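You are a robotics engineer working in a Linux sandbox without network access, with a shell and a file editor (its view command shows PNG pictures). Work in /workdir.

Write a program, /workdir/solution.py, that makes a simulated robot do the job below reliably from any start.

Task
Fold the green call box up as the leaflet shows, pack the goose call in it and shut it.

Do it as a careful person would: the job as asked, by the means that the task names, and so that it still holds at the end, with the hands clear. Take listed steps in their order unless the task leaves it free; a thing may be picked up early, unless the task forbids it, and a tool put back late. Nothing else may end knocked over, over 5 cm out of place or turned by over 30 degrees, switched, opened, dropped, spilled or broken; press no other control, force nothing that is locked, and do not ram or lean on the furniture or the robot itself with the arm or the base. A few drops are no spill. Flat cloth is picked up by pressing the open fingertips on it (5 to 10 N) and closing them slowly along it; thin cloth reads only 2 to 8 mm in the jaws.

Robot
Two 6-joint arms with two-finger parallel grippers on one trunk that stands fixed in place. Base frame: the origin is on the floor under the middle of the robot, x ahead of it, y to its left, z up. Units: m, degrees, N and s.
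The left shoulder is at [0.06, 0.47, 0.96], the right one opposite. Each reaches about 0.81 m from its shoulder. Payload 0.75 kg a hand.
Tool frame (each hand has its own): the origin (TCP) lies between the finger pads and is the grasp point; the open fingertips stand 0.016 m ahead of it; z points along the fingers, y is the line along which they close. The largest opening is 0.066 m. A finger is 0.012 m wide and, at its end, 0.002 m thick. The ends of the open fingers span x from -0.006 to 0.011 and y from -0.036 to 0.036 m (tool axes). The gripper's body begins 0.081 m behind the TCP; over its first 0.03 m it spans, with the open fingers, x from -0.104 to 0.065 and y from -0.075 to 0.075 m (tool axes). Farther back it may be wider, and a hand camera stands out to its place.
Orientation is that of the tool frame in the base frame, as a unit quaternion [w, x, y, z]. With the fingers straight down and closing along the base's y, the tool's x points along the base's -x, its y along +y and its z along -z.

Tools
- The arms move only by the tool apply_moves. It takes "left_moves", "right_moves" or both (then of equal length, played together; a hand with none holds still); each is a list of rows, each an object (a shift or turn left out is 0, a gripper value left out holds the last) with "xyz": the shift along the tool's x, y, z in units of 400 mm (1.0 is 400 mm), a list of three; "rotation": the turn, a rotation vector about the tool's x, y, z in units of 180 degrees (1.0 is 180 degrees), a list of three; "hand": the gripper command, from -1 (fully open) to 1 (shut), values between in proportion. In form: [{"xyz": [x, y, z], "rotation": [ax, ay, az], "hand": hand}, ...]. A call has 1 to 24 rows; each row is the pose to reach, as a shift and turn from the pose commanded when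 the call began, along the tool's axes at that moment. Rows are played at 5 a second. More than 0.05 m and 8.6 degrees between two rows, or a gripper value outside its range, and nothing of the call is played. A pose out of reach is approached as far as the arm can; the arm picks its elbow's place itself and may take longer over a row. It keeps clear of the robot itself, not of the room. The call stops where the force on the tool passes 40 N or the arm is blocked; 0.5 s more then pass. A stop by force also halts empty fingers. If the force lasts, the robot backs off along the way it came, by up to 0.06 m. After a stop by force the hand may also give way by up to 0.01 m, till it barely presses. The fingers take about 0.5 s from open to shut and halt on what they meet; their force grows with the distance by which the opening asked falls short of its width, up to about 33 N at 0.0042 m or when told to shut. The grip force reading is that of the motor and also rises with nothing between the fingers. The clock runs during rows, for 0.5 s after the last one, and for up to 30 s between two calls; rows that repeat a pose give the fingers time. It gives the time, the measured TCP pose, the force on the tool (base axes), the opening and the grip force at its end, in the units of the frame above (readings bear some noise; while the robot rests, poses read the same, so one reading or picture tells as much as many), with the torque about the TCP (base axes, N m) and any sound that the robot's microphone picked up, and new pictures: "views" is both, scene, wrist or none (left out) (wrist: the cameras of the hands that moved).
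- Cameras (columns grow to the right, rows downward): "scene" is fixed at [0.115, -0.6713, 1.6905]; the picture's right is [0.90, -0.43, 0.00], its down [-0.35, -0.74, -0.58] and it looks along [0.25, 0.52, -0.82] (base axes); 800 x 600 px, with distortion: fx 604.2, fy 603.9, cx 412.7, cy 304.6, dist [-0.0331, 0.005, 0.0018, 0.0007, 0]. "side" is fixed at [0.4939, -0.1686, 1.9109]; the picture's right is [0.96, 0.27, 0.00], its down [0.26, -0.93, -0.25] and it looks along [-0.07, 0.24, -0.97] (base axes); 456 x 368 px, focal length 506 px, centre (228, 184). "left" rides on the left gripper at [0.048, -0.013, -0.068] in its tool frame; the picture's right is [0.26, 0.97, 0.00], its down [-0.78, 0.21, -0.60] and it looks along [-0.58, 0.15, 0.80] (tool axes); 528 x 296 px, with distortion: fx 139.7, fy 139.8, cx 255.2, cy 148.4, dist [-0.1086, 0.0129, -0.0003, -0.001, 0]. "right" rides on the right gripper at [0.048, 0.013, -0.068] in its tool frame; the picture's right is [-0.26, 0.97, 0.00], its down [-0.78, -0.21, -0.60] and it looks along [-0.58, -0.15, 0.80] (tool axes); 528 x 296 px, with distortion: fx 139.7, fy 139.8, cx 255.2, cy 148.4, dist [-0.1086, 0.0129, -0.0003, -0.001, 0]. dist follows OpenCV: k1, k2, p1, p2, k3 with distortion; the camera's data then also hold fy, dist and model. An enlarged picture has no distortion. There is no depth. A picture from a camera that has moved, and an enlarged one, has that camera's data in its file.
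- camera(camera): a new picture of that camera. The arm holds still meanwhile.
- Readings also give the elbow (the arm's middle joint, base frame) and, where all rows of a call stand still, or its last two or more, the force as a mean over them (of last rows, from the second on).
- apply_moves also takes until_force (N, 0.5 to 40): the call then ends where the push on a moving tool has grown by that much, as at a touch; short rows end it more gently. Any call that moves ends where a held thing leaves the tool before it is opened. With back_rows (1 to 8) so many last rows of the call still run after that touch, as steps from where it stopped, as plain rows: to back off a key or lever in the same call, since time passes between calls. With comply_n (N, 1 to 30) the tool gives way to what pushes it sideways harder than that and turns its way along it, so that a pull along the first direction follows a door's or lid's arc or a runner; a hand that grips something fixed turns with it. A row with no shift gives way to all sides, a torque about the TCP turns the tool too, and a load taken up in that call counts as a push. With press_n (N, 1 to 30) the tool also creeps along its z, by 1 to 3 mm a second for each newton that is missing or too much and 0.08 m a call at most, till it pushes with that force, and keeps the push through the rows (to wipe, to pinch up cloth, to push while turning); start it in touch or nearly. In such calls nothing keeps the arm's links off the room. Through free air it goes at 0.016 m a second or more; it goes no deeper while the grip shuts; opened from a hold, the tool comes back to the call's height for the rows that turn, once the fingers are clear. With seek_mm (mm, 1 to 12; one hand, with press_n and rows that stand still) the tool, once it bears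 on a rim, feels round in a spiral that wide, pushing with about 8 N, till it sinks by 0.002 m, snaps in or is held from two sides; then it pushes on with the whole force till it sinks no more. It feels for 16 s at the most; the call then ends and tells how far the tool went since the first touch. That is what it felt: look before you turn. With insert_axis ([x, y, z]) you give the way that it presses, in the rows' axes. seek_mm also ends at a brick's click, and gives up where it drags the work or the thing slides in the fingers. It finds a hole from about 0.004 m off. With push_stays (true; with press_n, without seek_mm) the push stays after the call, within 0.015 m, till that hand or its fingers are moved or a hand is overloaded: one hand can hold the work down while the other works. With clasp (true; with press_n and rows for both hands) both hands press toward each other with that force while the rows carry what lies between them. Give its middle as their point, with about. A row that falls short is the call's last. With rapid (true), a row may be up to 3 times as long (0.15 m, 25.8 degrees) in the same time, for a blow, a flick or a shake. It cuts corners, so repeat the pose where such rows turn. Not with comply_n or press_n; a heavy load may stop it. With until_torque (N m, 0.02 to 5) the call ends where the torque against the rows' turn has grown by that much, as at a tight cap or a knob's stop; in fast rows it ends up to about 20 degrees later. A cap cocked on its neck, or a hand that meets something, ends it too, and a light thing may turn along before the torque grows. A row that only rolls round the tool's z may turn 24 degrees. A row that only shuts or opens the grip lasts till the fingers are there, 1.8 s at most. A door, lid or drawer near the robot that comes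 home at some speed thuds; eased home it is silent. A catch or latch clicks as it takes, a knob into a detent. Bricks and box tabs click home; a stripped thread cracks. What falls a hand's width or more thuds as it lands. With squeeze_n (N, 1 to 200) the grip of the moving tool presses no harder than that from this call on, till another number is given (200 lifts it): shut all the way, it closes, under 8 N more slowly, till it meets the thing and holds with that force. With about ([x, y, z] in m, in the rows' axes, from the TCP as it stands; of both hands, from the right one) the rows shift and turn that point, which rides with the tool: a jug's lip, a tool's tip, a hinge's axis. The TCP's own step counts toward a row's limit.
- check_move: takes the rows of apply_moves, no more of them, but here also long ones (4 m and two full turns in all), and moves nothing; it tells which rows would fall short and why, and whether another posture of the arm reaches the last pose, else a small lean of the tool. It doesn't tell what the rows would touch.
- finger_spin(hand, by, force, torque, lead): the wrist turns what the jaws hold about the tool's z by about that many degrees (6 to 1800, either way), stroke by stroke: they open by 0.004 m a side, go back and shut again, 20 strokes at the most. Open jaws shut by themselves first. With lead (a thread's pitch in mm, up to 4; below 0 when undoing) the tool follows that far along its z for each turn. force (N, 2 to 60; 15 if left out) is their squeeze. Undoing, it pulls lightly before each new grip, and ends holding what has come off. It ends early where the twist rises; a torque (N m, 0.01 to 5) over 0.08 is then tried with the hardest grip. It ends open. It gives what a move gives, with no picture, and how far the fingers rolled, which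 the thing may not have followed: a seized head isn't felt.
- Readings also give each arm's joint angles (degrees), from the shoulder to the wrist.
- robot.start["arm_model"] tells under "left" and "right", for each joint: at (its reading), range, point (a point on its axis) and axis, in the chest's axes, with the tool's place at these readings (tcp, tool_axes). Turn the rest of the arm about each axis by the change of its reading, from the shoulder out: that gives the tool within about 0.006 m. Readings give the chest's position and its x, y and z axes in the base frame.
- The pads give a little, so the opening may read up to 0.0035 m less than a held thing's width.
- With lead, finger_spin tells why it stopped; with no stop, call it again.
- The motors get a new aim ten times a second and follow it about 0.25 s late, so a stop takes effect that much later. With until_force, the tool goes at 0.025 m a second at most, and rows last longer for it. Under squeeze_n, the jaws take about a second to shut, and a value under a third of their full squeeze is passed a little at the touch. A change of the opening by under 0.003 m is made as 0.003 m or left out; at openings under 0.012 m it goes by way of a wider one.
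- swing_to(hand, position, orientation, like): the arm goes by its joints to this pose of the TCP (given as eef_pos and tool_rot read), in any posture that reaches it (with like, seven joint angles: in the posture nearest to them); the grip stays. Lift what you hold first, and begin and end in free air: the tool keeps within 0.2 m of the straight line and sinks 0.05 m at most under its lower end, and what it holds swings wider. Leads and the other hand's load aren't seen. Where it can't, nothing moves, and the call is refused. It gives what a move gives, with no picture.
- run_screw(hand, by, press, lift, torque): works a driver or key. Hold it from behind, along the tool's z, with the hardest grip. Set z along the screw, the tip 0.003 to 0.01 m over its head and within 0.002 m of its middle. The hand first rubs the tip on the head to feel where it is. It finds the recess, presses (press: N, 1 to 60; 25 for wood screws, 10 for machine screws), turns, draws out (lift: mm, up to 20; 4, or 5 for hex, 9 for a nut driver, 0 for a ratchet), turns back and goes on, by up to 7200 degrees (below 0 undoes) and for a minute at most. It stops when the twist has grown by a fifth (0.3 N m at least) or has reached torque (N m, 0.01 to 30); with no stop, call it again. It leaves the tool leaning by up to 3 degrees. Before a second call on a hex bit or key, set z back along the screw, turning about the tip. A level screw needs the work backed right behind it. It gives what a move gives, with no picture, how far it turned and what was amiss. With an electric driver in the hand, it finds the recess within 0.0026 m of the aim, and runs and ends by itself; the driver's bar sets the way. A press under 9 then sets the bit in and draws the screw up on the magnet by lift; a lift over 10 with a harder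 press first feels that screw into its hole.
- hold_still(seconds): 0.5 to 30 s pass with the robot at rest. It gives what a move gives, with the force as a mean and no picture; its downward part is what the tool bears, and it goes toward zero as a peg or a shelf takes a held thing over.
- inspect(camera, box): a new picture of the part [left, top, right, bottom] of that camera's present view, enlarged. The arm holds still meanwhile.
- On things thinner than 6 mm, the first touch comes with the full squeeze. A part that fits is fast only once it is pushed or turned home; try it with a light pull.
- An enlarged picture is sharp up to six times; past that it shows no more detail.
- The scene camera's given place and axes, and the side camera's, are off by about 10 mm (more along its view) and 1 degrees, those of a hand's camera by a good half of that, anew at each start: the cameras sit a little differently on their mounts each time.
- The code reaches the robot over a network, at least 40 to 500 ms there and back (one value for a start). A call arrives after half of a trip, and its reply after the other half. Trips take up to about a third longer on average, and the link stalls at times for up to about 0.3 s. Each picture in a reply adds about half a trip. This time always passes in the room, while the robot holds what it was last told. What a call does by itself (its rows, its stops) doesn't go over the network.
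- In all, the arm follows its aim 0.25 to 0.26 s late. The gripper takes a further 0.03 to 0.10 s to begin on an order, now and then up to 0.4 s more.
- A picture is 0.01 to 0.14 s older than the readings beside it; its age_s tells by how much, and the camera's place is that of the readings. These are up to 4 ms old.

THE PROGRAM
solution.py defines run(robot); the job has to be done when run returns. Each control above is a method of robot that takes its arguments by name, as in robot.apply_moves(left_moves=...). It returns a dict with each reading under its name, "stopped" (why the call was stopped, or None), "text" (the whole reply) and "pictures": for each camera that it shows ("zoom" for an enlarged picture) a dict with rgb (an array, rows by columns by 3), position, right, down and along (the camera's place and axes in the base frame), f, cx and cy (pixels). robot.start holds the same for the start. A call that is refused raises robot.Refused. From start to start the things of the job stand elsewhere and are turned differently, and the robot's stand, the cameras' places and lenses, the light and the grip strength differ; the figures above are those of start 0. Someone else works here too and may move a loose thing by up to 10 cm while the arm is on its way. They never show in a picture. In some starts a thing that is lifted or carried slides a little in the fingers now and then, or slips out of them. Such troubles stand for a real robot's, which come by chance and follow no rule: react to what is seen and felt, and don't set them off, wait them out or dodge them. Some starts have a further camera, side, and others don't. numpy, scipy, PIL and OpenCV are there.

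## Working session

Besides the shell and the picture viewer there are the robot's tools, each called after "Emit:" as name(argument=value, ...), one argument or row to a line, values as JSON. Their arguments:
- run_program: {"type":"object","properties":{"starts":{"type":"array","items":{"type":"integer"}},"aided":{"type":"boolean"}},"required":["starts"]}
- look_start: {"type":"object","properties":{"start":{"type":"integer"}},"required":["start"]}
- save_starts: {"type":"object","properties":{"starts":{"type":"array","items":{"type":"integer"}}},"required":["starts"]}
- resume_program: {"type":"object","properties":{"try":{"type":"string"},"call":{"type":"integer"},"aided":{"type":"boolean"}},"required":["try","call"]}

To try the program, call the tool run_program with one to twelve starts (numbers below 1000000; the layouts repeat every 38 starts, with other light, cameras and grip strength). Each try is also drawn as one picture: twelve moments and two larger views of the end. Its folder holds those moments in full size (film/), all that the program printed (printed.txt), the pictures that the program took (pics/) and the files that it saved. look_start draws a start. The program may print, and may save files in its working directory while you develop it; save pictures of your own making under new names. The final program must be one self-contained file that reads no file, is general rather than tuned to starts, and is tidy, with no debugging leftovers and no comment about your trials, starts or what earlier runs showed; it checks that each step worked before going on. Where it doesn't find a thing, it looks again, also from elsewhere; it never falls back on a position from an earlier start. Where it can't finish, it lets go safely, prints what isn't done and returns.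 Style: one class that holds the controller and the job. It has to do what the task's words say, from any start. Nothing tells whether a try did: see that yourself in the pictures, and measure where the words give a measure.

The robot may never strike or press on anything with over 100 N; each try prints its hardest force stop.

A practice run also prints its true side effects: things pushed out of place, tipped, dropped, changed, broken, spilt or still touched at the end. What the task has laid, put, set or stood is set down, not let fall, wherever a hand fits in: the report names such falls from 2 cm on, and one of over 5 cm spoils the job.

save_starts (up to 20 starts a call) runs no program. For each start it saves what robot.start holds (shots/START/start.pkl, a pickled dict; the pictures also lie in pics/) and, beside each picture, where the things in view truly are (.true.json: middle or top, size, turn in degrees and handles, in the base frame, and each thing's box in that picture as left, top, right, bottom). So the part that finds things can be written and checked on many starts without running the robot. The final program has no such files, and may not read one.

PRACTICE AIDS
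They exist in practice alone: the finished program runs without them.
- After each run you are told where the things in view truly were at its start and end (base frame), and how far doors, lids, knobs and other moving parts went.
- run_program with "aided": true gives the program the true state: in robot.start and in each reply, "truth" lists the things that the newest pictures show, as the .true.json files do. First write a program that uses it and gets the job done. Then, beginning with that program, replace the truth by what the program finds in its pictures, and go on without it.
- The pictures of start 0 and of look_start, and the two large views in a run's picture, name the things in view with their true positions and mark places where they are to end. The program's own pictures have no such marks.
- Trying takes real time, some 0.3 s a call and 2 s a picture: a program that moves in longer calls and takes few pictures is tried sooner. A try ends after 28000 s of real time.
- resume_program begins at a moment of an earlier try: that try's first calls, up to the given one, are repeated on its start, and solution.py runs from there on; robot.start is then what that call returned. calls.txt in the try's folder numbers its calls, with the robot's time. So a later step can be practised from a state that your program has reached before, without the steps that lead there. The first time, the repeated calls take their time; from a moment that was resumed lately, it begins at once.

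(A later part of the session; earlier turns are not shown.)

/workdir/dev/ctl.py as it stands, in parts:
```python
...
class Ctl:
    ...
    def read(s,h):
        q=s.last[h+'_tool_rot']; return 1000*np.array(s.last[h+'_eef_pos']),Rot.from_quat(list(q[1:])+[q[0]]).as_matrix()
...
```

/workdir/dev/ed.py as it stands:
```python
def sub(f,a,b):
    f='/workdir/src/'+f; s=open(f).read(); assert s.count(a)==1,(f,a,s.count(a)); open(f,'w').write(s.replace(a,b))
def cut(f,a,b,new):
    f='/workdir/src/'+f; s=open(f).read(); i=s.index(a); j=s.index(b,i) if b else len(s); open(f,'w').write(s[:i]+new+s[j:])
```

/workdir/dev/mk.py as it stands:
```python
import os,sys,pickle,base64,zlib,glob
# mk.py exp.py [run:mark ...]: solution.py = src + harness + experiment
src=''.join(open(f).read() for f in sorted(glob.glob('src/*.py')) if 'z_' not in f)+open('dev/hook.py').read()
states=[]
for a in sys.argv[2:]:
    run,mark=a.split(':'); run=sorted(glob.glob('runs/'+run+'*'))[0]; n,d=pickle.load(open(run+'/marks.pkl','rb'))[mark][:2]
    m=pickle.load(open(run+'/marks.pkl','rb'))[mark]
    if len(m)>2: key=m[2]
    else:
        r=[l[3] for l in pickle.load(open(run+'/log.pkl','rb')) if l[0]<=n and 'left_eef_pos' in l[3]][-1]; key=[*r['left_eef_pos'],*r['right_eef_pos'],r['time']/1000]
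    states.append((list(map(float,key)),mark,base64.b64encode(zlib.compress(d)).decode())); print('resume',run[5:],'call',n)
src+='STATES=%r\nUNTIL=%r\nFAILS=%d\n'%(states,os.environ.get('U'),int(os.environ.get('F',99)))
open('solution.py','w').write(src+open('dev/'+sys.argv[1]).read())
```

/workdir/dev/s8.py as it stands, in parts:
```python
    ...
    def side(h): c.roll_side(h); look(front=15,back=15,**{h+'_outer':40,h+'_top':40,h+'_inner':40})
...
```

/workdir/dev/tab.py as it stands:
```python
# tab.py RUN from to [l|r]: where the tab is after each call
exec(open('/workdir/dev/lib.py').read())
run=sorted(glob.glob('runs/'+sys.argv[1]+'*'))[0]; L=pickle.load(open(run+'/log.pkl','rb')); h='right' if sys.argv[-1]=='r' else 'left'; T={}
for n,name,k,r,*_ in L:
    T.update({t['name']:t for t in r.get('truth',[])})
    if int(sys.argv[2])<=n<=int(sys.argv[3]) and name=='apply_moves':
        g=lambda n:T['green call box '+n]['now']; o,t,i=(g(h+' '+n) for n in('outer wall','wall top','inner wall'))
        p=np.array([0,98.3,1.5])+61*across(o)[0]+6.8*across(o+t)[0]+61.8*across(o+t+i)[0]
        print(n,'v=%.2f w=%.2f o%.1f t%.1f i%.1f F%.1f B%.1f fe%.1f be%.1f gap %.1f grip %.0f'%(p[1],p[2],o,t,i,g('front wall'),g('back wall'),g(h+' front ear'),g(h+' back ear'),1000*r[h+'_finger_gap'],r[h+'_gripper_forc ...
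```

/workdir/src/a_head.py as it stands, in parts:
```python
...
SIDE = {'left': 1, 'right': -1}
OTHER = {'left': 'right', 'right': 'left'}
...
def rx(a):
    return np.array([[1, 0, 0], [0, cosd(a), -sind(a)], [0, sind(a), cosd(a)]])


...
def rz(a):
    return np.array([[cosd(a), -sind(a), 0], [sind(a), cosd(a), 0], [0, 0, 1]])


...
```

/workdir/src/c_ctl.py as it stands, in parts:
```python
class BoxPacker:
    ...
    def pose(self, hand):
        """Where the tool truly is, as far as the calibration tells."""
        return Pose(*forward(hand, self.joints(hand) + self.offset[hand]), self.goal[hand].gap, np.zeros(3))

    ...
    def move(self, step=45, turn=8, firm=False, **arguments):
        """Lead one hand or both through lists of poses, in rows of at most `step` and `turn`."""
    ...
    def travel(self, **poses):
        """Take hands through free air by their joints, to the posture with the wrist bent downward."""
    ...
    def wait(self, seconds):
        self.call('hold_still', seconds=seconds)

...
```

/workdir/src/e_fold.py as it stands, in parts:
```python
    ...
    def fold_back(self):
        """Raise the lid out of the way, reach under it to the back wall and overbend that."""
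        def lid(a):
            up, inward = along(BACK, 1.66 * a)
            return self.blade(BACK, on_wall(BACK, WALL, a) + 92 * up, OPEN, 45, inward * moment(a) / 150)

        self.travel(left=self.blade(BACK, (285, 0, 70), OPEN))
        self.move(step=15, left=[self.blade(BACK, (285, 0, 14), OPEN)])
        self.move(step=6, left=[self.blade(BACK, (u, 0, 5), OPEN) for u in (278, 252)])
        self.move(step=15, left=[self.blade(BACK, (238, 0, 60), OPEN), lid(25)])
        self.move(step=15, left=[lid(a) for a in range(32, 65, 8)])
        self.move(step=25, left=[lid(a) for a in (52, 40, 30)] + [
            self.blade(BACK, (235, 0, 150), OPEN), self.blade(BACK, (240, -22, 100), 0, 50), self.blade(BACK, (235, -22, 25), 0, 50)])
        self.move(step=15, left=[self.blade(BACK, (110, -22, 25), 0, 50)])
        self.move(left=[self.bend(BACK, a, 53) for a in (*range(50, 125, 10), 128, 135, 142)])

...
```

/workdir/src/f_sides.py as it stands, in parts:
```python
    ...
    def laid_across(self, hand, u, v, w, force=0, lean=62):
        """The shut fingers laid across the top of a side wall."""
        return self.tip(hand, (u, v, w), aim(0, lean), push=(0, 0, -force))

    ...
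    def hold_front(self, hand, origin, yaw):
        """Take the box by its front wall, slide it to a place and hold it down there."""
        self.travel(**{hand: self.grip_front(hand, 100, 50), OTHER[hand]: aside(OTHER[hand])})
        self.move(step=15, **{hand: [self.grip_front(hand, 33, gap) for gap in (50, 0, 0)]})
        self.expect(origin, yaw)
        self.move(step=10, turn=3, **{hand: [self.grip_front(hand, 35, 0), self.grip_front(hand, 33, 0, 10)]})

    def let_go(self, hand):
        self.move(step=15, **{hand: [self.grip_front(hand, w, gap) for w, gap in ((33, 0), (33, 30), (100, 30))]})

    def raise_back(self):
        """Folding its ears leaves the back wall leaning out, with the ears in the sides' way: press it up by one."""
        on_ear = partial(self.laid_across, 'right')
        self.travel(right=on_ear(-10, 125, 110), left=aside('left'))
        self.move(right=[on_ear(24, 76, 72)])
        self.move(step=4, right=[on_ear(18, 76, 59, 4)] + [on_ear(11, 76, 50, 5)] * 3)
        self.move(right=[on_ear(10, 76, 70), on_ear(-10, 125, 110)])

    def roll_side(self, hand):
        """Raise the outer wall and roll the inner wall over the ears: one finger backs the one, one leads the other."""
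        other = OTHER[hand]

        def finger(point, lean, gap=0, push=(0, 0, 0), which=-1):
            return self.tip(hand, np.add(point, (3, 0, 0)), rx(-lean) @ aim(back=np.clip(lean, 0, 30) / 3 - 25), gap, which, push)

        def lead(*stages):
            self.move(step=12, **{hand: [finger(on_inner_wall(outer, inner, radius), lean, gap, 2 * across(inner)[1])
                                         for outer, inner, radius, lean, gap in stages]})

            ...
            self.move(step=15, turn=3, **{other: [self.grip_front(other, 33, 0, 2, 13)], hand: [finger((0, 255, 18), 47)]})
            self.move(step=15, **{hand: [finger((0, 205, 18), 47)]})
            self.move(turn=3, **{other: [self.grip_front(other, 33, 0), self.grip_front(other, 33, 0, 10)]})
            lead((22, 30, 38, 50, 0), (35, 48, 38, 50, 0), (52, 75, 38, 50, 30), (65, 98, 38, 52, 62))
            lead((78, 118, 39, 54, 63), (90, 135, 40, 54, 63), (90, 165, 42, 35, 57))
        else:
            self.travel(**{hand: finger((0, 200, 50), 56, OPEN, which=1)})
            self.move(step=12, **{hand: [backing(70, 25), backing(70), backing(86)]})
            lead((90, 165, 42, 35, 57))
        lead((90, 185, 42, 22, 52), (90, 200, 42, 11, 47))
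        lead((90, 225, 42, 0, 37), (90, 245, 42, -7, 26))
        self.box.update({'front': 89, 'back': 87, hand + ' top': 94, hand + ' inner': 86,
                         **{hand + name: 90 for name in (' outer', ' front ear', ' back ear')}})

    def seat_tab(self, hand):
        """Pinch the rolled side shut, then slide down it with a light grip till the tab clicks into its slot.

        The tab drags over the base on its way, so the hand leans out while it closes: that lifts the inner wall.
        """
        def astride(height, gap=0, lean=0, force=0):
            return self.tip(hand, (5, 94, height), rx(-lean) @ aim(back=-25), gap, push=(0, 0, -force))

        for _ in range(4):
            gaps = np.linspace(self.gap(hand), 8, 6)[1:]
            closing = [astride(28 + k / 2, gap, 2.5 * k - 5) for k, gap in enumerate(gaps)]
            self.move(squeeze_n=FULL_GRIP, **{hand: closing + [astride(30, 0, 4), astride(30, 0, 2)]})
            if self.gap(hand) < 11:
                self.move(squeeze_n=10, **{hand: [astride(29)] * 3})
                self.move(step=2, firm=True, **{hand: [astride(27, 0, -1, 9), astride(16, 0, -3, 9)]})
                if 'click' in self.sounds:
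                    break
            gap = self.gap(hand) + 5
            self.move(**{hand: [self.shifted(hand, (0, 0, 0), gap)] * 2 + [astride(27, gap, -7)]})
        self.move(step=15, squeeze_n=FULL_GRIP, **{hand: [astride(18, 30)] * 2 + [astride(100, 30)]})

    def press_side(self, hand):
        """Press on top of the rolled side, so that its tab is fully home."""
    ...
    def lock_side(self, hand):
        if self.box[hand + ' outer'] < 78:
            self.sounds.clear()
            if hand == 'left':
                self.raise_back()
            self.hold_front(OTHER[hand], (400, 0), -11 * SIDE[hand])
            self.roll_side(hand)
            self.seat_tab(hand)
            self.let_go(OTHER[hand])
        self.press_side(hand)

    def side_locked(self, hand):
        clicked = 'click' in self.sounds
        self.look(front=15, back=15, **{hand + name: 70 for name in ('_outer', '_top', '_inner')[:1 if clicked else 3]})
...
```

```bash
cd /workdir && cat src/b_eyes.py
```

```text
# A picture: the camera's place, axes and lens, and how green, light and orange each pixel is beside the table.
View = namedtuple('View', 'p R lens green light orange')


def view_of(picture):
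    rgb = cv2.GaussianBlur(np.asarray(picture['rgb'], np.float32), (0, 0), 0.6)
    least = rgb.min(axis=2)
    r, g, b = np.moveaxis(rgb / np.median(rgb[least >= np.percentile(least, 85)], axis=0), 2, 0)
    dist = picture.get('dist')
    lens = (picture['f'], picture.get('fy', picture['f']), picture['cx'] - 0.5, picture['cy'] - 0.5,
            *(np.zeros(5) if dist is None else dist))
    orange = np.minimum((r - b) / (r + 0.1) - 0.24, (r - g) / (r + 0.1) - 0.03)
    return View(1000 * np.array(picture['position']), np.column_stack([picture[k] for k in ('right', 'down', 'along')]),
                lens, g - 0.7 * r - 0.3 * b, (r + g + b) / 3, orange)


def project(view, points):
    """The pixels of points; those outside the lens's field land far off the picture."""
    fx, fy, cx, cy, k1, k2, p1, p2, k3 = view.lens
    x, y, z = np.moveaxis((points - view.p) @ view.R, -1, 0)
    z = np.maximum(z, np.hypot(x, y) / 4 + 1e-6)
    x, y = x / z, y / z
    r = x * x + y * y
    grow = 1 + r * (k1 + r * (k2 + r * k3)) if k2 > 0 else 1 + np.minimum(r, 1) * (k1 + np.minimum(r, 1) * k2)
    return np.stack([fx * (x * grow + 2 * p1 * x * y + p2 * (r + 2 * x * x)) + cx,
                     fy * (y * grow + p1 * (r + 2 * y * y) + 2 * p2 * x * y) + cy], -1)


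def outward(view, points, directions):
    """The pixels of points on an outline, and the outline's normals there."""
    pixels = project(view, points)
    way = project(view, points + directions) - pixels
    return pixels, way[:, ::-1] * [1, -1] / (np.linalg.norm(way, axis=1)[:, None] + 1e-9)


def sample(image, pixels, outside=0.0):
    return map_coordinates(image, [pixels[..., 1], pixels[..., 0]], order=1, cval=outside)


def evidence(view):
    """1 where a pixel shows card, -1 where it shows what lies behind, 0 where the dark robot may hide either."""
    return np.where(view.green > 0.1, 1, np.where(view.light > 0.45, -1, 0)).astype(np.float32)


def seen_side(view, points, normals):
    return points + 1.5 * normals * np.sign(((view.p - points) * normals).sum(axis=1))[:, None]


def silhouette(shape, pixels):
    mask = np.zeros(shape, np.uint8)
    for panel in range(len(RIMS)):
        cv2.fillPoly(mask, [np.round(16 * pixels[OWNER == panel]).astype(np.int32)], 1, shift=4)
    return mask


def search(views, box, span, turn):
    """The place and yaw, up to `span` and `turn` from those given, at which the box covers the most green."""
    place, steps = placement(box)[0], np.arange(-span - 300, span + 301, 5.0)
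    grid = place + np.stack(np.meshgrid(steps, steps, 0), -1)[:, :, 0]
    maps = [sample(evidence(view), project(view, grid)) for view in views]

    def match(yaw):
        points, score = folded({**box, 'yaw': yaw})[0], 0
        for view, seen in zip(views, maps):
            shadow = view.p + (points - view.p) * (view.p[2] - place[2]) / np.maximum(view.p[2] - points[:, 2:], 20)
            score += cv2.matchTemplate(seen, np.float32(silhouette((121, 121), (shadow - place)[:, :2] / 5 + 60)), cv2.TM_CCORR)
        _, best, _, at = cv2.minMaxLoc(score)
        return best, *(place[:2] + 5 * np.array(at) - span), wrap(yaw)

    _, x, y, yaw = max(map(match, box['yaw'] + np.arange(-turn, turn + 1, 4)))
    return {**box, 'x': x, 'y': y, 'yaw': yaw}


def overlap(views, maps, box):
    """How well the box's silhouette covers the green and keeps off the rest, as an area at the box (mm2)."""
    points, _, normals = folded(box)
    return sum(m[silhouette(m.shape, project(view, seen_side(view, points, normals))) > 0].sum()
               * (np.linalg.norm(placement(box)[0] - view.p) / view.lens[0])**2 for view, m in zip(views, maps))


def settle(views, box, loose):
    """Vary the loose values one by one, each by up to its allowance, for the best overlap.

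    No crease is tried past square, where its panel would vanish in the silhouette of the others.
    """
    maps = [evidence(view) for view in views]
    for share in (1, 0.3):
        for name, allowance in loose.items():
            most = max(box[name], 90) if name in PANELS else np.inf
            trials = [{**box, name: min(box[name] + share * allowance * t, most)} for t in np.linspace(-1, 1, 9)]
            scores = [overlap(views, maps, trial) for trial in trials] - 150 * np.abs(np.linspace(-1, 1, 9))
            box = trials[np.argmax(scores)]
    return box


def edges(view, box, reach):
    """Where the card's outline shows against something light, within `reach` pixels of where it is expected.

    Gives the rim points' numbers, the pixels found and the outline's normals there, and how many were looked for.
    """
    points, directions, normals = folded(box)
    points = seen_side(view, points, normals)
    pixels, out = outward(view, points, directions)
    mask = silhouette(view.green.shape, pixels).astype(np.float32)
    before, after = (sample(mask, pixels[:, None] + s * np.array([2, 3.5, 5])[:, None] * out[:, None], 0.5).mean(axis=1)
                     for s in (-1, 1))
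    chosen = np.flatnonzero((np.abs(before - after) > 0.9) & (RIM[:, 6] == 0))
    out, offsets = (out * np.sign(before - after)[:, None])[chosen], np.arange(-reach - 4, reach + 4.1, 0.5)
    lines = pixels[chosen, None] + offsets[:, None] * out[:, None]
    found, hidden = [], 0
    for i, n, green, light in zip(chosen, out, sample(view.green, lines, np.nan), sample(view.light, lines)):
        middle = len(offsets) // 2
        hidden += not (green[middle + 6] > 0.1 or light[middle + 6] > 0.45)
        fall = np.nan_to_num(green[5:-11] - green[11:-5]) * (light[14:-2] > 0.45) * (1 - 0.3 * np.abs(offsets[8:-8]) / reach)
        j = fall.argmax() + 8
        high, low = green[j - 8:j - 4].mean(), green[j + 5:j + 9].mean()
        if fall.max() > 0.06 and high - low > 0.09 and low < 0.08:
            share = np.clip((green[j - 5:j + 6] - low) / (high - low), -0.2, 1.2)
            found.append([i, *(pixels[i] + (offsets[j - 5] - 0.25 + 0.5 * share.sum()) * n), *n])
    found = np.array(found).reshape(-1, 5)
    return found[:, 0].astype(int), found[:, 1:3], found[:, 3:], len(chosen) - hidden


def fit(views, box, loose, reaches=(10, 6, 3, 2)):
    """Fit the loose values to the card's outline in all views.

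    Gives the state, the share of the outline in sight that agrees with it, and how sure each value is.
    """
    names, allowance = list(loose), np.array(list(loose.values()), float)
    x = np.zeros(len(names))

    def state(x):
        return {**box, **{name: box[name] + change for name, change in zip(names, x * allowance)}}

    def misses(x):
        points, _, normals = folded(state(x))
        return np.concatenate([((project(view, seen_side(view, points[i], normals[i])) - pixels) * out).sum(axis=1)
                               for view, (i, pixels, out, _) in zip(views, found)])

    for reach in reaches:
        found = [edges(view, state(x), reach) for view in views]
        miss = misses(x)
        slope = np.column_stack([(misses(x + 0.001 * e) - miss) / 0.001 for e in np.eye(len(x))])
        step = np.zeros(len(x))
        for _ in range(8):
            weight = 1 / ((reach / 3)**2 + (miss + slope @ step)**2) / 3
            sureness = slope.T @ (weight[:, None] * slope) + np.eye(len(x))
            step = -np.linalg.solve(sureness, slope.T @ (weight * miss) + x)
        x = x + step
    agreed = (np.abs(misses(x)) < 1.5).sum() / max(30, sum(f[3] for f in found))
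    return state(x), agreed, dict(zip(names, allowance * np.sqrt(np.diag(np.linalg.inv(sureness)))))


def calls_in(view):
    """Every orange patch of the call's size in a view, as its misfit, centre and heading."""
    grid = np.stack(np.meshgrid(np.arange(120, 820, 2.0), np.arange(-620, 520, 2.0), TABLE + 16), -1)[:, :, 0]
    pixels, disc = project(view, grid), cv2.getStructuringElement(cv2.MORPH_ELLIPSE, (7, 7))
    light = sample(view.light, pixels)
    mask = cv2.morphologyEx(np.uint8((sample(view.orange, pixels) > 0) & (light > 0.13)), cv2.MORPH_CLOSE, disc)
    clear = (light > 0.3) | (sample(view.green, pixels) > 0.06)
    found = []
    for contour in cv2.findContours(mask, cv2.RETR_EXTERNAL, cv2.CHAIN_APPROX_SIMPLE)[0]:
        if not 400 < cv2.contourArea(contour) < 2500:
            continue
        patch = cv2.drawContours(np.zeros_like(mask), [contour], 0, 1, -1)
        points = grid[patch > 0]
        axes = np.linalg.eigh(np.cov(points[:, :2].T))[1]
        low, high = np.percentile(points[:, :2] @ axes, (0.5, 99.5), axis=0)
        centre = np.r_[axes @ (low + high) / 2, TABLE + 16]
        slant = np.abs((view.p - centre)[:2] @ axes) / (view.p - centre)[2]
        misfit = np.abs(high - low - [32 * np.hypot(1, slant[0]), 128 + 22 * slant[1]]).sum()
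        around = cv2.dilate(patch, disc, iterations=2) > cv2.dilate(patch, disc)
        found.append((misfit + 60 * (1 - clear[around].mean()) + 5 * slant.sum(), centre,
                      np.degrees(np.arctan2(axes[1, 1], axes[0, 1]))))
    return found


def mounted(camera, mount, joints):
    """The place and axes of a camera: a hand's camera rides on the tool."""
    tcp, tool = forward(camera, joints) if camera in HANDS else (np.zeros(3), np.eye(3))
    return tcp + tool @ mount[0], tool @ mount[1]


def on_fingers(views, mount):
    """The mount of a hand's camera, shifted so that the open fingers show where they do in all its views."""
    points, directions = np.moveaxis(np.array(
        [(start + t * np.array(way), -s * sense * np.array(way)) for s in (1, -1) for start, way, sense, steps in (
            ((-1.5, 33 * s, 16), (-0.338, 0.089 * s, -1), 1, range(3, 28, 2)),
            ((8.2, 35.1 * s, 16), (0.203, 0.428 * s, -1), -1, range(3, 28, 2)),
            ((0, 33 * s, 16), (1, 0, 0), -1, range(1, 6))) for t in steps]), 1, 0)
    view, light = views[0]._replace(p=mount[0], R=mount[1]), np.percentile([v.light for v in views], 80, axis=0)
    for reach in (14, 8, 4, 2):
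        pixels, out = outward(view, points, directions)
        lines = pixels[:, None] + np.arange(-reach, reach + 0.1, 0.25)[:, None] * out[:, None]
        rise = sample(light, lines + out[:, None]) - sample(light, lines - out[:, None])
        found = lines[np.arange(len(lines)), rise.argmax(axis=1)]
        view = view._replace(p=least_squares(lambda p: ((project(view._replace(p=p), points) - found) * out).sum(axis=1),
                                             view.p, loss='soft_l1', f_scale=0.5).x)
    return view.p, view.R


def adjust(box, shots, offset, mount):
    """The blank's place, the joints' offsets and the cameras' mounts that best explain all shots of the blank.

    A hand's camera may only swivel about the fingertips. Also gives by how many pixels the worst shot is still off.
    """
    def moved(camera, d):
        (p, R), tips = mount[camera], np.array([2.5, 0, 16])
        if camera in HANDS:
            return tips + turn_by(0.4 * d[3:]) @ (p - tips) + 0.15 * d[:3], turn_by(0.4 * d[3:]) @ R
        return p + 12 * d[:3], turn_by(d[3:]) @ R

    def unpack(x):
        return ({**box, 'x': box['x'] + 50 * x[0], 'y': box['y'] + 50 * x[1], 'yaw': box['yaw'] + 10 * x[2]},
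                {h: offset[h] + 4 * d for h, d in zip(HANDS, x[3:15].reshape(2, 6))},
                {camera: moved(camera, d) for camera, d in zip(mount, x[15:].reshape(-1, 6))})

    def misses(x):
        blank, offsets, mounts = unpack(x)
        points, _, normals = folded(blank)
        for camera, q, view, (i, pixels, out, _) in shots:
            p, R = mounted(camera, mounts[camera], q + offsets[camera] if camera in HANDS else None)
            view = view._replace(p=p, R=R)
            yield ((project(view, seen_side(view, points[i], normals[i])) - pixels) * out).sum(axis=1)

    x = least_squares(lambda x: np.concatenate([*(m / 2 for m in misses(x)), x]), np.zeros(15 + 6 * len(mount)),
                      loss='soft_l1', ftol=1e-5).x
    return *unpack(x), max(np.median(np.abs(m)) for m in misses(x))
```

```bash
cd /workdir && python3 - <<'E'
exec(open('dev/ed.py').read())
sub('f_sides.py',"        self.move(step=4, right=[on_ear(18, 76, 59, 4)] + [on_ear(11, 76, 50, 5)] * 3)\n        self.move(right=[on_ear(10, 76, 70), on_ear(-10, 125, 110)])",
"        self.move(step=4, right=[on_ear(21, 76, 60, 3), on_ear(6, 76, 48, 6)])\n        self.wait(30)\n        self.move(right=[on_ear(10, 76, 70), on_ear(-10, 125, 110)])")
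sub('f_sides.py',"(5, 94, height), rx(-lean)","(4, 92, height), rx(-lean)")
sub('e_fold.py',"128, 135, 142)])","128, 135, 141, 146)])")
E
F=2 U=sideR python3 dev/mk.py s9.py 061_start42:earsR 061_start44:earsR 061_start46:earsR 061_start47:earsR 059_start41:earsR 059_start40:earsR 059_start43:earsR 059_start45:earsR >/dev/null
```

```text
(no output)
```

Emit:
resume_program(
  try="061_start42",
  call=249,
  aided=true,
)

```text
start 42: the program ran to its end; ended at 688 s after 83 calls; force stops 0; side effects: none; picture: runs/070_start42/film.png
truly, at the start (base frame, m): green call box middle [0.356, 0.152, 0.741], turned -92.0 degrees; goose call middle [0.413, -0.194, 0.756], turned 89.0 degrees; green call box inside top [0.36, 0.152, 0.743], turned -92.0 degrees; green call box right inner wall middle [0.348, -0.044, 0.741], turned to -0.0 degrees (shut 90.0, open 0.0); green call box right wall top middle [0.349, -0.011, 0.741], turned to -0.0 degrees (shut 90.0, open 0.0); green call box right outer wall middle [0.351, 0.023, 0.741], turned to -0.0 degrees (shut 90.0, open 0.0); green call box right back ear middle [0.432, 0.031, 0.741], turned to 0.0 degrees (shut 90.0, open 0.0); green call box right lid wing middle [0.514, 0.036, 0.741], turned to 0.0 degrees (shut 90.0, open 0.0); green call box right front ear middle [0.271, 0.038, 0.741], turned to -0.0 degrees (shut 90.0, open 0.0); green call box left wall top middle [0.363, 0.315, 0.741], turned to -0.0 degrees (shut 90.0, open 0.0); green call box left outer wall middle [0.362, 0.281, 0.741], turned to -0.0 degrees (shut 90.0, open 0.0); green call box left inner wall middle [0.365, 0.348, 0.741], turned to -0.0 degrees (shut 90.0, open 0.0); green call box left back ear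 middle [0.442, 0.266, 0.741], turned to 0.0 degrees (shut 90.0, open 0.0); green call box left front ear middle [0.281, 0.273, 0.741], turned to -0.0 degrees (shut 90.0, open 0.0); green call box left lid wing middle [0.523, 0.254, 0.741], turned to 0.0 degrees (shut 90.0, open 0.0); green call box back wall middle [0.438, 0.148, 0.741], turned to -0.0 degrees (shut 90.0, open 0.0)
truly, at the end (base frame, m): green call box middle [0.401, -0.007, 0.741], turned -101.0 degrees; goose call middle [0.578, -0.285, 0.756], turned 89.0 degrees; green call box inside top [0.405, -0.007, 0.743], turned -101.0 degrees; green call box left inner wall middle [0.421, 0.1, 0.806], turned to 71.8 degrees (shut 90.0, open 0.0); green call box left wall top middle [0.427, 0.127, 0.793], turned to 36.5 degrees (shut 90.0, open 0.0); green call box left lid wing middle [0.493, 0.087, 0.85], turned to 0.0 degrees (shut 90.0, open 0.0); green call box left front ear middle [0.39, 0.092, 0.771], turned to 89.8 degrees (shut 90.0, open 0.0); green call box left outer wall middle [0.423, 0.109, 0.766], turned to 51.8 degrees (shut 90.0, open 0.0); green call box right lid wing middle [0.452, -0.128, 0.85], turned to 0.4 degrees (shut 90.0, open 0.0); green call box left back ear middle [0.453, 0.081, 0.774], turned to 88.5 degrees (shut 90.0, open 0.0); green call box right inner wall middle [0.364, -0.199, 0.743], turned to 0.4 degrees (shut 90.0, open 0.0); green call box tuck flap middle [0.483, -0.022, 0.926], turned to 11.4 degrees (shut 90.0, open 0.0); green call box right wall top middle [0.37, -0.166, 0.742], turned to 0.9 degrees (shut 90.0, open 0.0); green call box lid middle [0.473, -0.02, 0.85], turned to -1.4 degrees (shut 90.0, open 0.0); green call box front wall middle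 [0.35, 0.003, 0.772], turned to 89.4 degrees (shut 90.0, open 0.0); green call box right back ear middle [0.418, -0.104, 0.774], turned to 95.4 degrees (shut 90.0, open 0.0)
truly, parts that move: green call box right inner wall turns from 90 (shut) to 0 (open) degrees: -0 at the start, -0.1 to 0.4 on the way, 0.4 at the end; green call box right wall top turns from 90 (shut) to 0 (open) degrees: -0 at the start, -0.1 to 1.1 on the way, 0.9 at the end; green call box right outer wall turns from 90 (shut) to 0 (open) degrees: -0 at the start, -0 to 6.5 on the way, 0.6 at the end; green call box right back ear turns from 90 (shut) to 0 (open) degrees: 0 at the start, 0 to 101.5 on the way, 95.4 at the end; green call box right lid wing turns from 90 (shut) to 0 (open) degrees: 0 at the start, 0 to 0.5 on the way, 0.4 at the end; green call box right front ear turns from 90 (shut) to 0 (open) degrees: -0 at the start, -0 to 103.1 on the way, 102.9 at the end; green call box left wall top turns from 90 (shut) to 0 (open) degrees: -0 at the start, -0 to 69.6 on the way, 36.5 at the end; green call box left outer wall turns from 90 (shut) to 0 (open) degrees: -0 at the start, -0 to 90.8 on the way, 51.8 at the end
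```

```bash
cd /workdir; for r in 070; do bash dev/sum.sh $r; done;  python3 dev/tab.py 070 251 275
```

```text
runs/070_start42
  failedsideL 292 B=80 F=89 Lbe=88 Lfe=90 Rbe=95 Rfe=103 T=11 box=(401,-11,741,-10) call=(578,-285,756,89) Li=71 Lo=52 Lt=36 tab t36 i71 LOOKOFF7 FAILED-sideL
  failedsideL 332 box=(401,-7,741,-11) tab t36 i72 look0.80 LOOKOFF8 FAILED-sideL
  END Traceback (most recent call last):
  File "/workdir/dev/tab.py", line 7, in <module>
    g=lambda n:T['green call box '+n]['now']; o,t,i=(g(h+' '+n) for n in('outer wall','wall top','inner wall'))
                                              ^^^^^
  File "/workdir/dev/tab.py", line 7, in <genexpr>
    g=lambda n:T['green call box '+n]['now']; o,t,i=(g(h+' '+n) for n in('outer wall','wall top','inner wall'))
                                                     ~^^^^^^^^^
  File "/workdir/dev/tab.py", line 7, in <lambda>
    g=lambda n:T['green call box '+n]['now']; o,t,i=(g(h+' '+n) for n in('outer wall','wall top','inner wall'))
               ~^^^^^^^^^^^^^^^^^^^^^
KeyError: 'green call box left outer wall'
```

```bash
cd /workdir && grep -E "^#(2[5-7][0-9]|29[3-9]|30[0-5]) " runs/070_start42/out.txt | cut -c1-170
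```

```text
#250 L[-37 382 201] e[2 0 -3] R[-10 126 108] e[0 1 -2] g0.0 | B=70 F=73 Lbe=88 Lfe=103 Lid=-2 Rbe=96 Rfe=103 T=12 box=(388,-7,741,0) call=(578,-285,756,89)
#251 R[24 78 71] e[0 2 -1] g0.0 |
#252 R[9 77 45] e[3 1 -2] g0.0 | B=93 Rbe=101 box=(394,-10,741,2)
#253 | T=11
#254 R[-8 125 112] e[2 0 2] g0.0 | B=82 Rbe=96
#255 L[-40 381 202] e[-1 -0 -2] R[-51 39 104] e[-0 -1 4] |
#256 R[-50 39 31] e[1 -1 -2] g2.1 | B=80 F=89 box=(388,-11,741,1)
#257 R[-52 41 31] e[-0 1 -2] g2.1 F[1 1 23] | B=79 F=90 Rbe=95 box=(400,-11,742,-11)
#258 L[4 264 69] e[1 -1 -1] g0.0 | F=91
#259 L[4 255 17] e[1 -0 -1] g0.0 R[-52 49 41] e[0 -0 -4] g2.1 | B=78 F=89 Ro=6 Rt=1 box=(400,-16,757,-10,8)
#260 L[4 205 17] e[1 0 -1] g0.0 |
#261 R[-49 42 30] e[2 2 -3] g2.1 F[-4 7 18] | F=90 Li=6 Lo=9 Lt=6 Ro=1 box=(403,-15,742,-12)
#262 L[2 117 102] e[-1 -5 0] | Li=7 Lo=69 Lt=8
#263 L[6 55 80] e[2 1 -0] | Lbe=92 Li=13 Lo=91 Lt=45 box=(403,-15,741,-12)
#264 L[7 54 53] e[4 1 -0] | Li=40 Lo=90 Lt=68
#265 L[5 69 29] e[1 -3 2] | Lbe=89 Lfe=92 Li=92 Lo=89 Lt=70
#266 L[-0 85 29] e[-4 -7 -1] g8.7 | F=91 Lbe=90 Lfe=90 Li=114 Lo=90 Lt=66 box=(403,-13,743,-12,1)
#267 L[0 85 29] e[-4 -7 -0] g8.7 | B=79 Li=118 Lt=61 box=(403,-13,742,-12,1)
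#268 L[-2 85 13] e[-6 -6 -3] g9.0 | box=(403,-13,741,-12)
#269 L[3 86 26] e[-1 -6 -1] | B=80 Li=119 Lt=57 box=(402,-13,743,-11,1)
#270 L[1 85 28] e[-3 -7 -2] g8.4 | F=90 Li=120 Lt=60 box=(403,-13,742,-11,1)
#271 L[1 85 28] e[-3 -6 -1] g8.7 | Li=119
#272 L[-2 86 12] e[-6 -6 -4] g8.7 | Li=118 Lt=61 box=(402,-13,741,-11)
#273 L[3 85 27] e[-1 -7 0] | F=91 Lt=57 box=(402,-12,743,-11,1)
#274 L[-0 86 28] e[-4 -6 -2] g8.4 | F=90 Li=120 Lt=60 box=(402,-12,742,-11)
#275 L[-0 86 28] e[-4 -6 -1] g8.7 | Li=119
#276 L[-2 86 12] e[-6 -6 -4] g9.0 | Li=118 Lt=62 box=(402,-12,741,-11)
#277 L[3 88 27] e[-1 -4 -0] | Li=120 Lt=57 Lid=-1 box=(402,-11,742,-11)
#278 L[0 87 28] e[-4 -5 -2] g8.4 | F=89 Lt=60
#279 L[0 87 27] e[-4 -5 -2] g8.7 | Li=119
#293 L[-124 368 204] e[0 -1 -0] R[-10 125 111] e[-0 0 1] g0.0 |
#294 R[24 76 72] e[-0 0 -0] g0.0 |
#295 R[10 74 52] e[4 -2 3] g0.0 | B=93 Lid=-1 Rbe=102 Ro=0 box=(402,-11,741,-10)
#296 | Rbe=101 box=(401,-11,741,-10)
#297 R[-9 123 109] e[1 -2 -1] g0.0 | B=82 Rbe=96
#298 L[-122 369 205] e[2 -0 1] R[-51 40 100] e[1 -0 0] |
#299 R[-53 41 30] e[-1 1 -3] g2.1 | B=81 box=(399,-10,741,-10)
#300 R[-52 43 30] e[-1 3 -3] g2.1 F[1 1 19] | F=90 box=(401,-7,742,-11)
#301 L[5 199 49] e[2 -1 -1] |
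#302 L[6 105 43] e[3 1 -1] | Lo=78
#303 L[3 54 77] e[0 -0 -4] | Lo=83
#304 L[4 56 48] e[1 3 -5] | Li=78 Lo=82 Lt=41
#305 L[5 75 25] e[2 2 -1] | Lbe=89 Li=107 Lo=89 Lt=54 box=(401,-7,741,-11)
```

```bash
cd /workdir && python3 - <<'E'
exec(open('dev/ed.py').read())
cut('f_sides.py','    def raise_back(self):','    def roll_side(','''    def raise_back(self):
        """The back wall sags outward, which lifts its ears into the side's way: press it upright by its right ear."""
        on_ear = partial(self.laid_across, 'right')
        self.let_go('right')
        self.travel(right=on_ear(-10, 125, 110))
        self.move(right=[on_ear(24, 76, 72)])
        self.move(step=4, right=[on_ear(20, 76, 59, 4), on_ear(9, 76, 49, 6)])

    def ease_back(self, by):
        """Let the back wall lean out again by a few degrees: fully upright, it gets under the top of the side."""
        goal = self.goal['right']
        self.move(step=2, right=[goal._replace(p=self.pose('right').p + rz(self.yaw) @ [0.85 * by, 0, 0.6 * by])])

''')
sub('f_sides.py',"""            lead((90, 165, 42, 35, 57))
        lead((90, 185""","""            lead((90, 165, 42, 35, 57))
        if hand == 'left':
            self.raise_back()
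        lead((90, 185""")
sub('f_sides.py',"""        for _ in range(4):
            gaps""","""        for ease in (5, 2, 2):
            if hand == 'left':
                self.ease_back(ease)
            gaps""")
cut('f_sides.py',"            if hand == 'left':\n                self.raise_back()\n            self.hold_front","        self.press_side(hand)","""            self.hold_front(OTHER[hand], (400, 0), -11 * SIDE[hand])
            self.roll_side(hand)
            if hand == 'right':
                self.let_go('left')
            self.seat_tab(hand)
            if hand == 'left':
                self.move(right=[self.laid_across('right', 14, 76, 70), self.laid_across('right', -10, 125, 110)])
""")
s=open('dev/tab.py').read()
s=s.replace("g=lambda n:T['green call box '+n]['now']","g=lambda n:T.get('green call box '+n,{'now':0})['now']"); open('dev/tab.py','w').write(s)
E
python3 dev/mk.py s9.py && python3 dev/dry.py 1 | tail -11
F=1 U=sideR python3 dev/mk.py s9.py 061_start42:earsR 061_start44:earsR 061_start46:earsR 061_start47:earsR 059_start41:earsR 059_start40:earsR 059_start43:earsR 059_start45:earsR >/dev/null
```

```text
  #137 ['ease_back:1024'] {'right table': -7}
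== sideL call 147 t=393
  #156 ['lead:1034'] {'right jump': -21}
== sideR call 167 t=436
  #186 ['turn:1255'] {'left deck': 7}
== wings call 200 t=517
== packed call 209 t=540
  #211 ['shut_lid:1318'] {'right table': -4}
== shut call 229 t=598
The box is folded, packed and shut.
time 598 calls 229
```

Emit:
resume_program(
  try="061_start42",
  call=249,
  aided=true,
)

```text
start 42: the program ran to its end; ended at 549 s after 37 calls; force stops 0; side effects: none; picture: runs/071_start42/film.png
truly, at the start (base frame, m): green call box middle [0.356, 0.152, 0.741], turned -92.0 degrees; goose call middle [0.413, -0.194, 0.756], turned 89.0 degrees; green call box inside top [0.36, 0.152, 0.743], turned -92.0 degrees; green call box right inner wall middle [0.348, -0.044, 0.741], turned to -0.0 degrees (shut 90.0, open 0.0); green call box right wall top middle [0.349, -0.011, 0.741], turned to -0.0 degrees (shut 90.0, open 0.0); green call box right outer wall middle [0.351, 0.023, 0.741], turned to -0.0 degrees (shut 90.0, open 0.0); green call box right back ear middle [0.432, 0.031, 0.741], turned to 0.0 degrees (shut 90.0, open 0.0); green call box right lid wing middle [0.514, 0.036, 0.741], turned to 0.0 degrees (shut 90.0, open 0.0); green call box right front ear middle [0.271, 0.038, 0.741], turned to -0.0 degrees (shut 90.0, open 0.0); green call box left wall top middle [0.363, 0.315, 0.741], turned to -0.0 degrees (shut 90.0, open 0.0); green call box left outer wall middle [0.362, 0.281, 0.741], turned to -0.0 degrees (shut 90.0, open 0.0); green call box left inner wall middle [0.365, 0.348, 0.741], turned to -0.0 degrees (shut 90.0, open 0.0); green call box left back ear middle [0.442, 0.266, 0.741], turned to 0.0 degrees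 (shut 90.0, open 0.0); green call box left front ear middle [0.281, 0.273, 0.741], turned to -0.0 degrees (shut 90.0, open 0.0); green call box left lid wing middle [0.523, 0.254, 0.741], turned to 0.0 degrees (shut 90.0, open 0.0); green call box back wall middle [0.438, 0.148, 0.741], turned to -0.0 degrees (shut 90.0, open 0.0)
truly, at the end (base frame, m): green call box middle [0.408, -0.01, 0.741], turned -103.0 degrees; goose call middle [0.578, -0.285, 0.756], turned 89.0 degrees; green call box inside top [0.411, -0.011, 0.743], turned -103.0 degrees; green call box left lid wing middle [0.5, 0.081, 0.851], turned to 0.0 degrees (shut 90.0, open 0.0); green call box left wall top middle [0.429, 0.083, 0.804], turned to 70.6 degrees (shut 90.0, open 0.0); green call box left front ear middle [0.4, 0.089, 0.771], turned to 89.4 degrees (shut 90.0, open 0.0); green call box right lid wing middle [0.451, -0.132, 0.851], turned to 0.5 degrees (shut 90.0, open 0.0); green call box left outer wall middle [0.429, 0.086, 0.772], turned to 89.6 degrees (shut 90.0, open 0.0); green call box left inner wall middle [0.428, 0.077, 0.775], turned to 105.0 degrees (shut 90.0, open 0.0); green call box left back ear middle [0.461, 0.075, 0.773], turned to 89.4 degrees (shut 90.0, open 0.0); green call box right inner wall middle [0.364, -0.201, 0.743], turned to 0.4 degrees (shut 90.0, open 0.0); green call box tuck flap middle [0.486, -0.028, 0.927], turned to 10.9 degrees (shut 90.0, open 0.0); green call box right wall top middle [0.371, -0.169, 0.742], turned to 0.8 degrees (shut 90.0, open 0.0); green call box lid middle [0.476, -0.026, 0.851], turned to -3.5 degrees (shut 90.0, open 0.0); green call box front wall middle [0.357, 0.001, 0.772], turned to 89.2 degrees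 (shut 90.0, open 0.0); green call box right back ear middle [0.419, -0.108, 0.773], turned to 95.5 degrees (shut 90.0, open 0.0)
truly, parts that move: green call box right inner wall turns from 90 (shut) to 0 (open) degrees: -0 at the start, -0.1 to 0.4 on the way, 0.4 at the end; green call box right wall top turns from 90 (shut) to 0 (open) degrees: -0 at the start, -0.1 to 1.1 on the way, 0.8 at the end; green call box right outer wall turns from 90 (shut) to 0 (open) degrees: -0 at the start, -0 to 7.8 on the way, 0.5 at the end; green call box right back ear turns from 90 (shut) to 0 (open) degrees: 0 at the start, 0 to 108.5 on the way, 95.5 at the end; green call box right lid wing turns from 90 (shut) to 0 (open) degrees: 0 at the start, 0 to 0.5 on the way, 0.5 at the end; green call box right front ear turns from 90 (shut) to 0 (open) degrees: -0 at the start, -0 to 103.7 on the way, 100.7 at the end; green call box left wall top turns from 90 (shut) to 0 (open) degrees: -0 at the start, -0 to 97.7 on the way, 70.6 at the end; green call box left outer wall turns from 90 (shut) to 0 (open) degrees: -0 at the start, -0 to 90.8 on the way, 89.6 at the end
```

```bash
cd /workdir; for r in 071; do bash dev/sum.sh $r; done;  python3 dev/tab.py 071 256 275; grep -E "^#(26[0-9]) " runs/071_start42/out.txt | cut -c1-170
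```

```text
runs/071_start42
  failedsideL 286 B=91 F=89 Lbe=89 Lfe=89 Lid=-4 Rbe=96 Rfe=101 T=11 box=(408,-10,741,-13) call=(578,-285,756,89) Li=105 Lo=90 Lt=71 tab t70 i106 look0.84{'back':(81,91,1),'lefttop':(53,71,4)} LOOKOFF7 FAILED-sideL
  END 
256 v=220.71 w=41.18 o10.9 t7.3 i6.7 F90.1 B70.3 fe103.0 be88.3 gap 0.0 grip 17 
257 v=120.72 w=128.29 o73.2 t7.3 i6.1 F89.9 B70.3 fe103.0 be88.3 gap 62.1 grip 0 
258 v=37.25 w=95.04 o90.8 t48.9 i13.2 F89.9 B70.3 fe103.0 be94.3 gap 57.3 grip 0 
259 v=38.88 w=98.01 o90.8 t48.5 i10.5 F89.9 B70.3 fe103.0 be94.2 gap 57.3 grip 0 
260 v=40.84 w=101.11 o90.8 t46.7 i9.1 F89.9 B70.3 fe103.0 be94.0 gap 57.3 grip 0 
261 v=41.29 w=101.77 o90.8 t46.3 i8.8 F89.9 B70.3 fe103.0 be93.9 gap 57.3 grip 0 
262 v=43.14 w=103.75 o90.4 t45.3 i8.1 F89.7 B90.8 fe103.0 be90.9 gap 57.3 grip 0 
263 v=33.47 w=46.65 o88.3 t95.5 i10.6 F89.6 B90.9 fe103.0 be89.4 gap 46.8 grip 0 
264 v=71.57 w=3.65 o89.0 t97.2 i63.9 F89.6 B91.3 fe89.4 be89.4 gap 28.8 grip 6 
265 v=71.57 w=3.65 o89.0 t97.2 i63.9 F89.6 B91.3 fe89.4 be89.4 gap 28.8 grip 6 
266 v=73.06 w=3.57 o89.1 t93.0 i69.6 F89.3 B91.2 fe89.4 be89.4 gap 15.0 grip 22 
267 v=71.96 w=3.62 o89.1 t95.8 i65.7 F89.4 B91.2 fe89.4 be89.4 gap 22.5 grip 6 
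268 v=71.27 w=3.65 o89.1 t97.7 i63.1 F89.8 B91.2 fe89.4 be89.4 gap 20.4 grip 1 
269 v=84.17 w=3.30 o89.4 t73.1 i99.8 F89.8 B91.2 fe89.4 be89.4 gap 11.4 grip 23 
270 v=79.43 w=3.49 o89.0 t79.5 i89.1 F89.8 B91.2 fe89.4 be89.4 gap 17.1 grip 4 
271 v=79.54 w=3.46 o89.0 t79.5 i89.2 F89.4 B91.3 fe89.4 be89.4 gap 17.1 grip 4 
272 v=91.93 w=3.09 o90.0 t69.4 i110.6 F89.4 B91.4 fe89.5 be89.5 gap 8.7 grip 23 
273 v=91.93 w=3.07 o90.0 t69.6 i110.4 F89.4 B91.4 fe89.5 be89.5 gap 8.7 grip 10 
274 v=91.91 w=3.03 o90.0 t70.0 i110.0 F89.5 B91.4 fe89.5 be89.5 gap 9.0 grip 10 
275 v=87.51 w=3.26 o89.7 t69.8 i106.1 F89.7 B91.4 fe89.5 be89.5 gap 14.1 grip 1 
#260 R[-11 123 110] e[-1 -2 0] g0.0 | Li=9 Lt=47 box=(402,-14,741,-12)
#261 R[24 80 69] e[0 4 -3] g0.0 | Lt=46 box=(402,-15,741,-12)
#262 R[5 74 47] e[-4 -2 -2] g0.0 | B=91 Lbe=91 Li=8 Lo=90 Lt=45 Rbe=105 Rfe=104 box=(404,-17,741,-11)
#263 L[5 55 53] e[2 2 -1] | Lbe=89 Li=11 Lo=88 Lt=96 Rbe=104
#264 L[18 73 38] e[13 1 10] | Lfe=89 Li=64 Lo=89 Lt=97 Rbe=105 Rfe=102 box=(411,-18,742,-15)
#265 R[6 72 47] e[-4 -2 -3] g0.0 | Rbe=108 Rfe=103 box=(411,-18,742,-16)
#266 L[6 83 37] e[2 -8 7] g15.0 | F=89 Li=70 Lt=93 Rbe=105 Rfe=102 Ro=1 box=(405,-13,741,-12)
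#267 L[14 86 40] e[10 -5 13] | Li=66 Lt=96 Rbe=104 Rfe=101 Ro=2 box=(410,-13,744,-15,2)
#268 R[5 69 47] e[-1 -2 -1] g0.0 | F=90 Li=63 Lt=98 Ro=1 box=(410,-12,741,-15)
#269 L[5 88 35] e[1 -4 5] g11.4 F[-11 9 10] | Li=100 Lt=73 box=(408,-11,741,-13)
```

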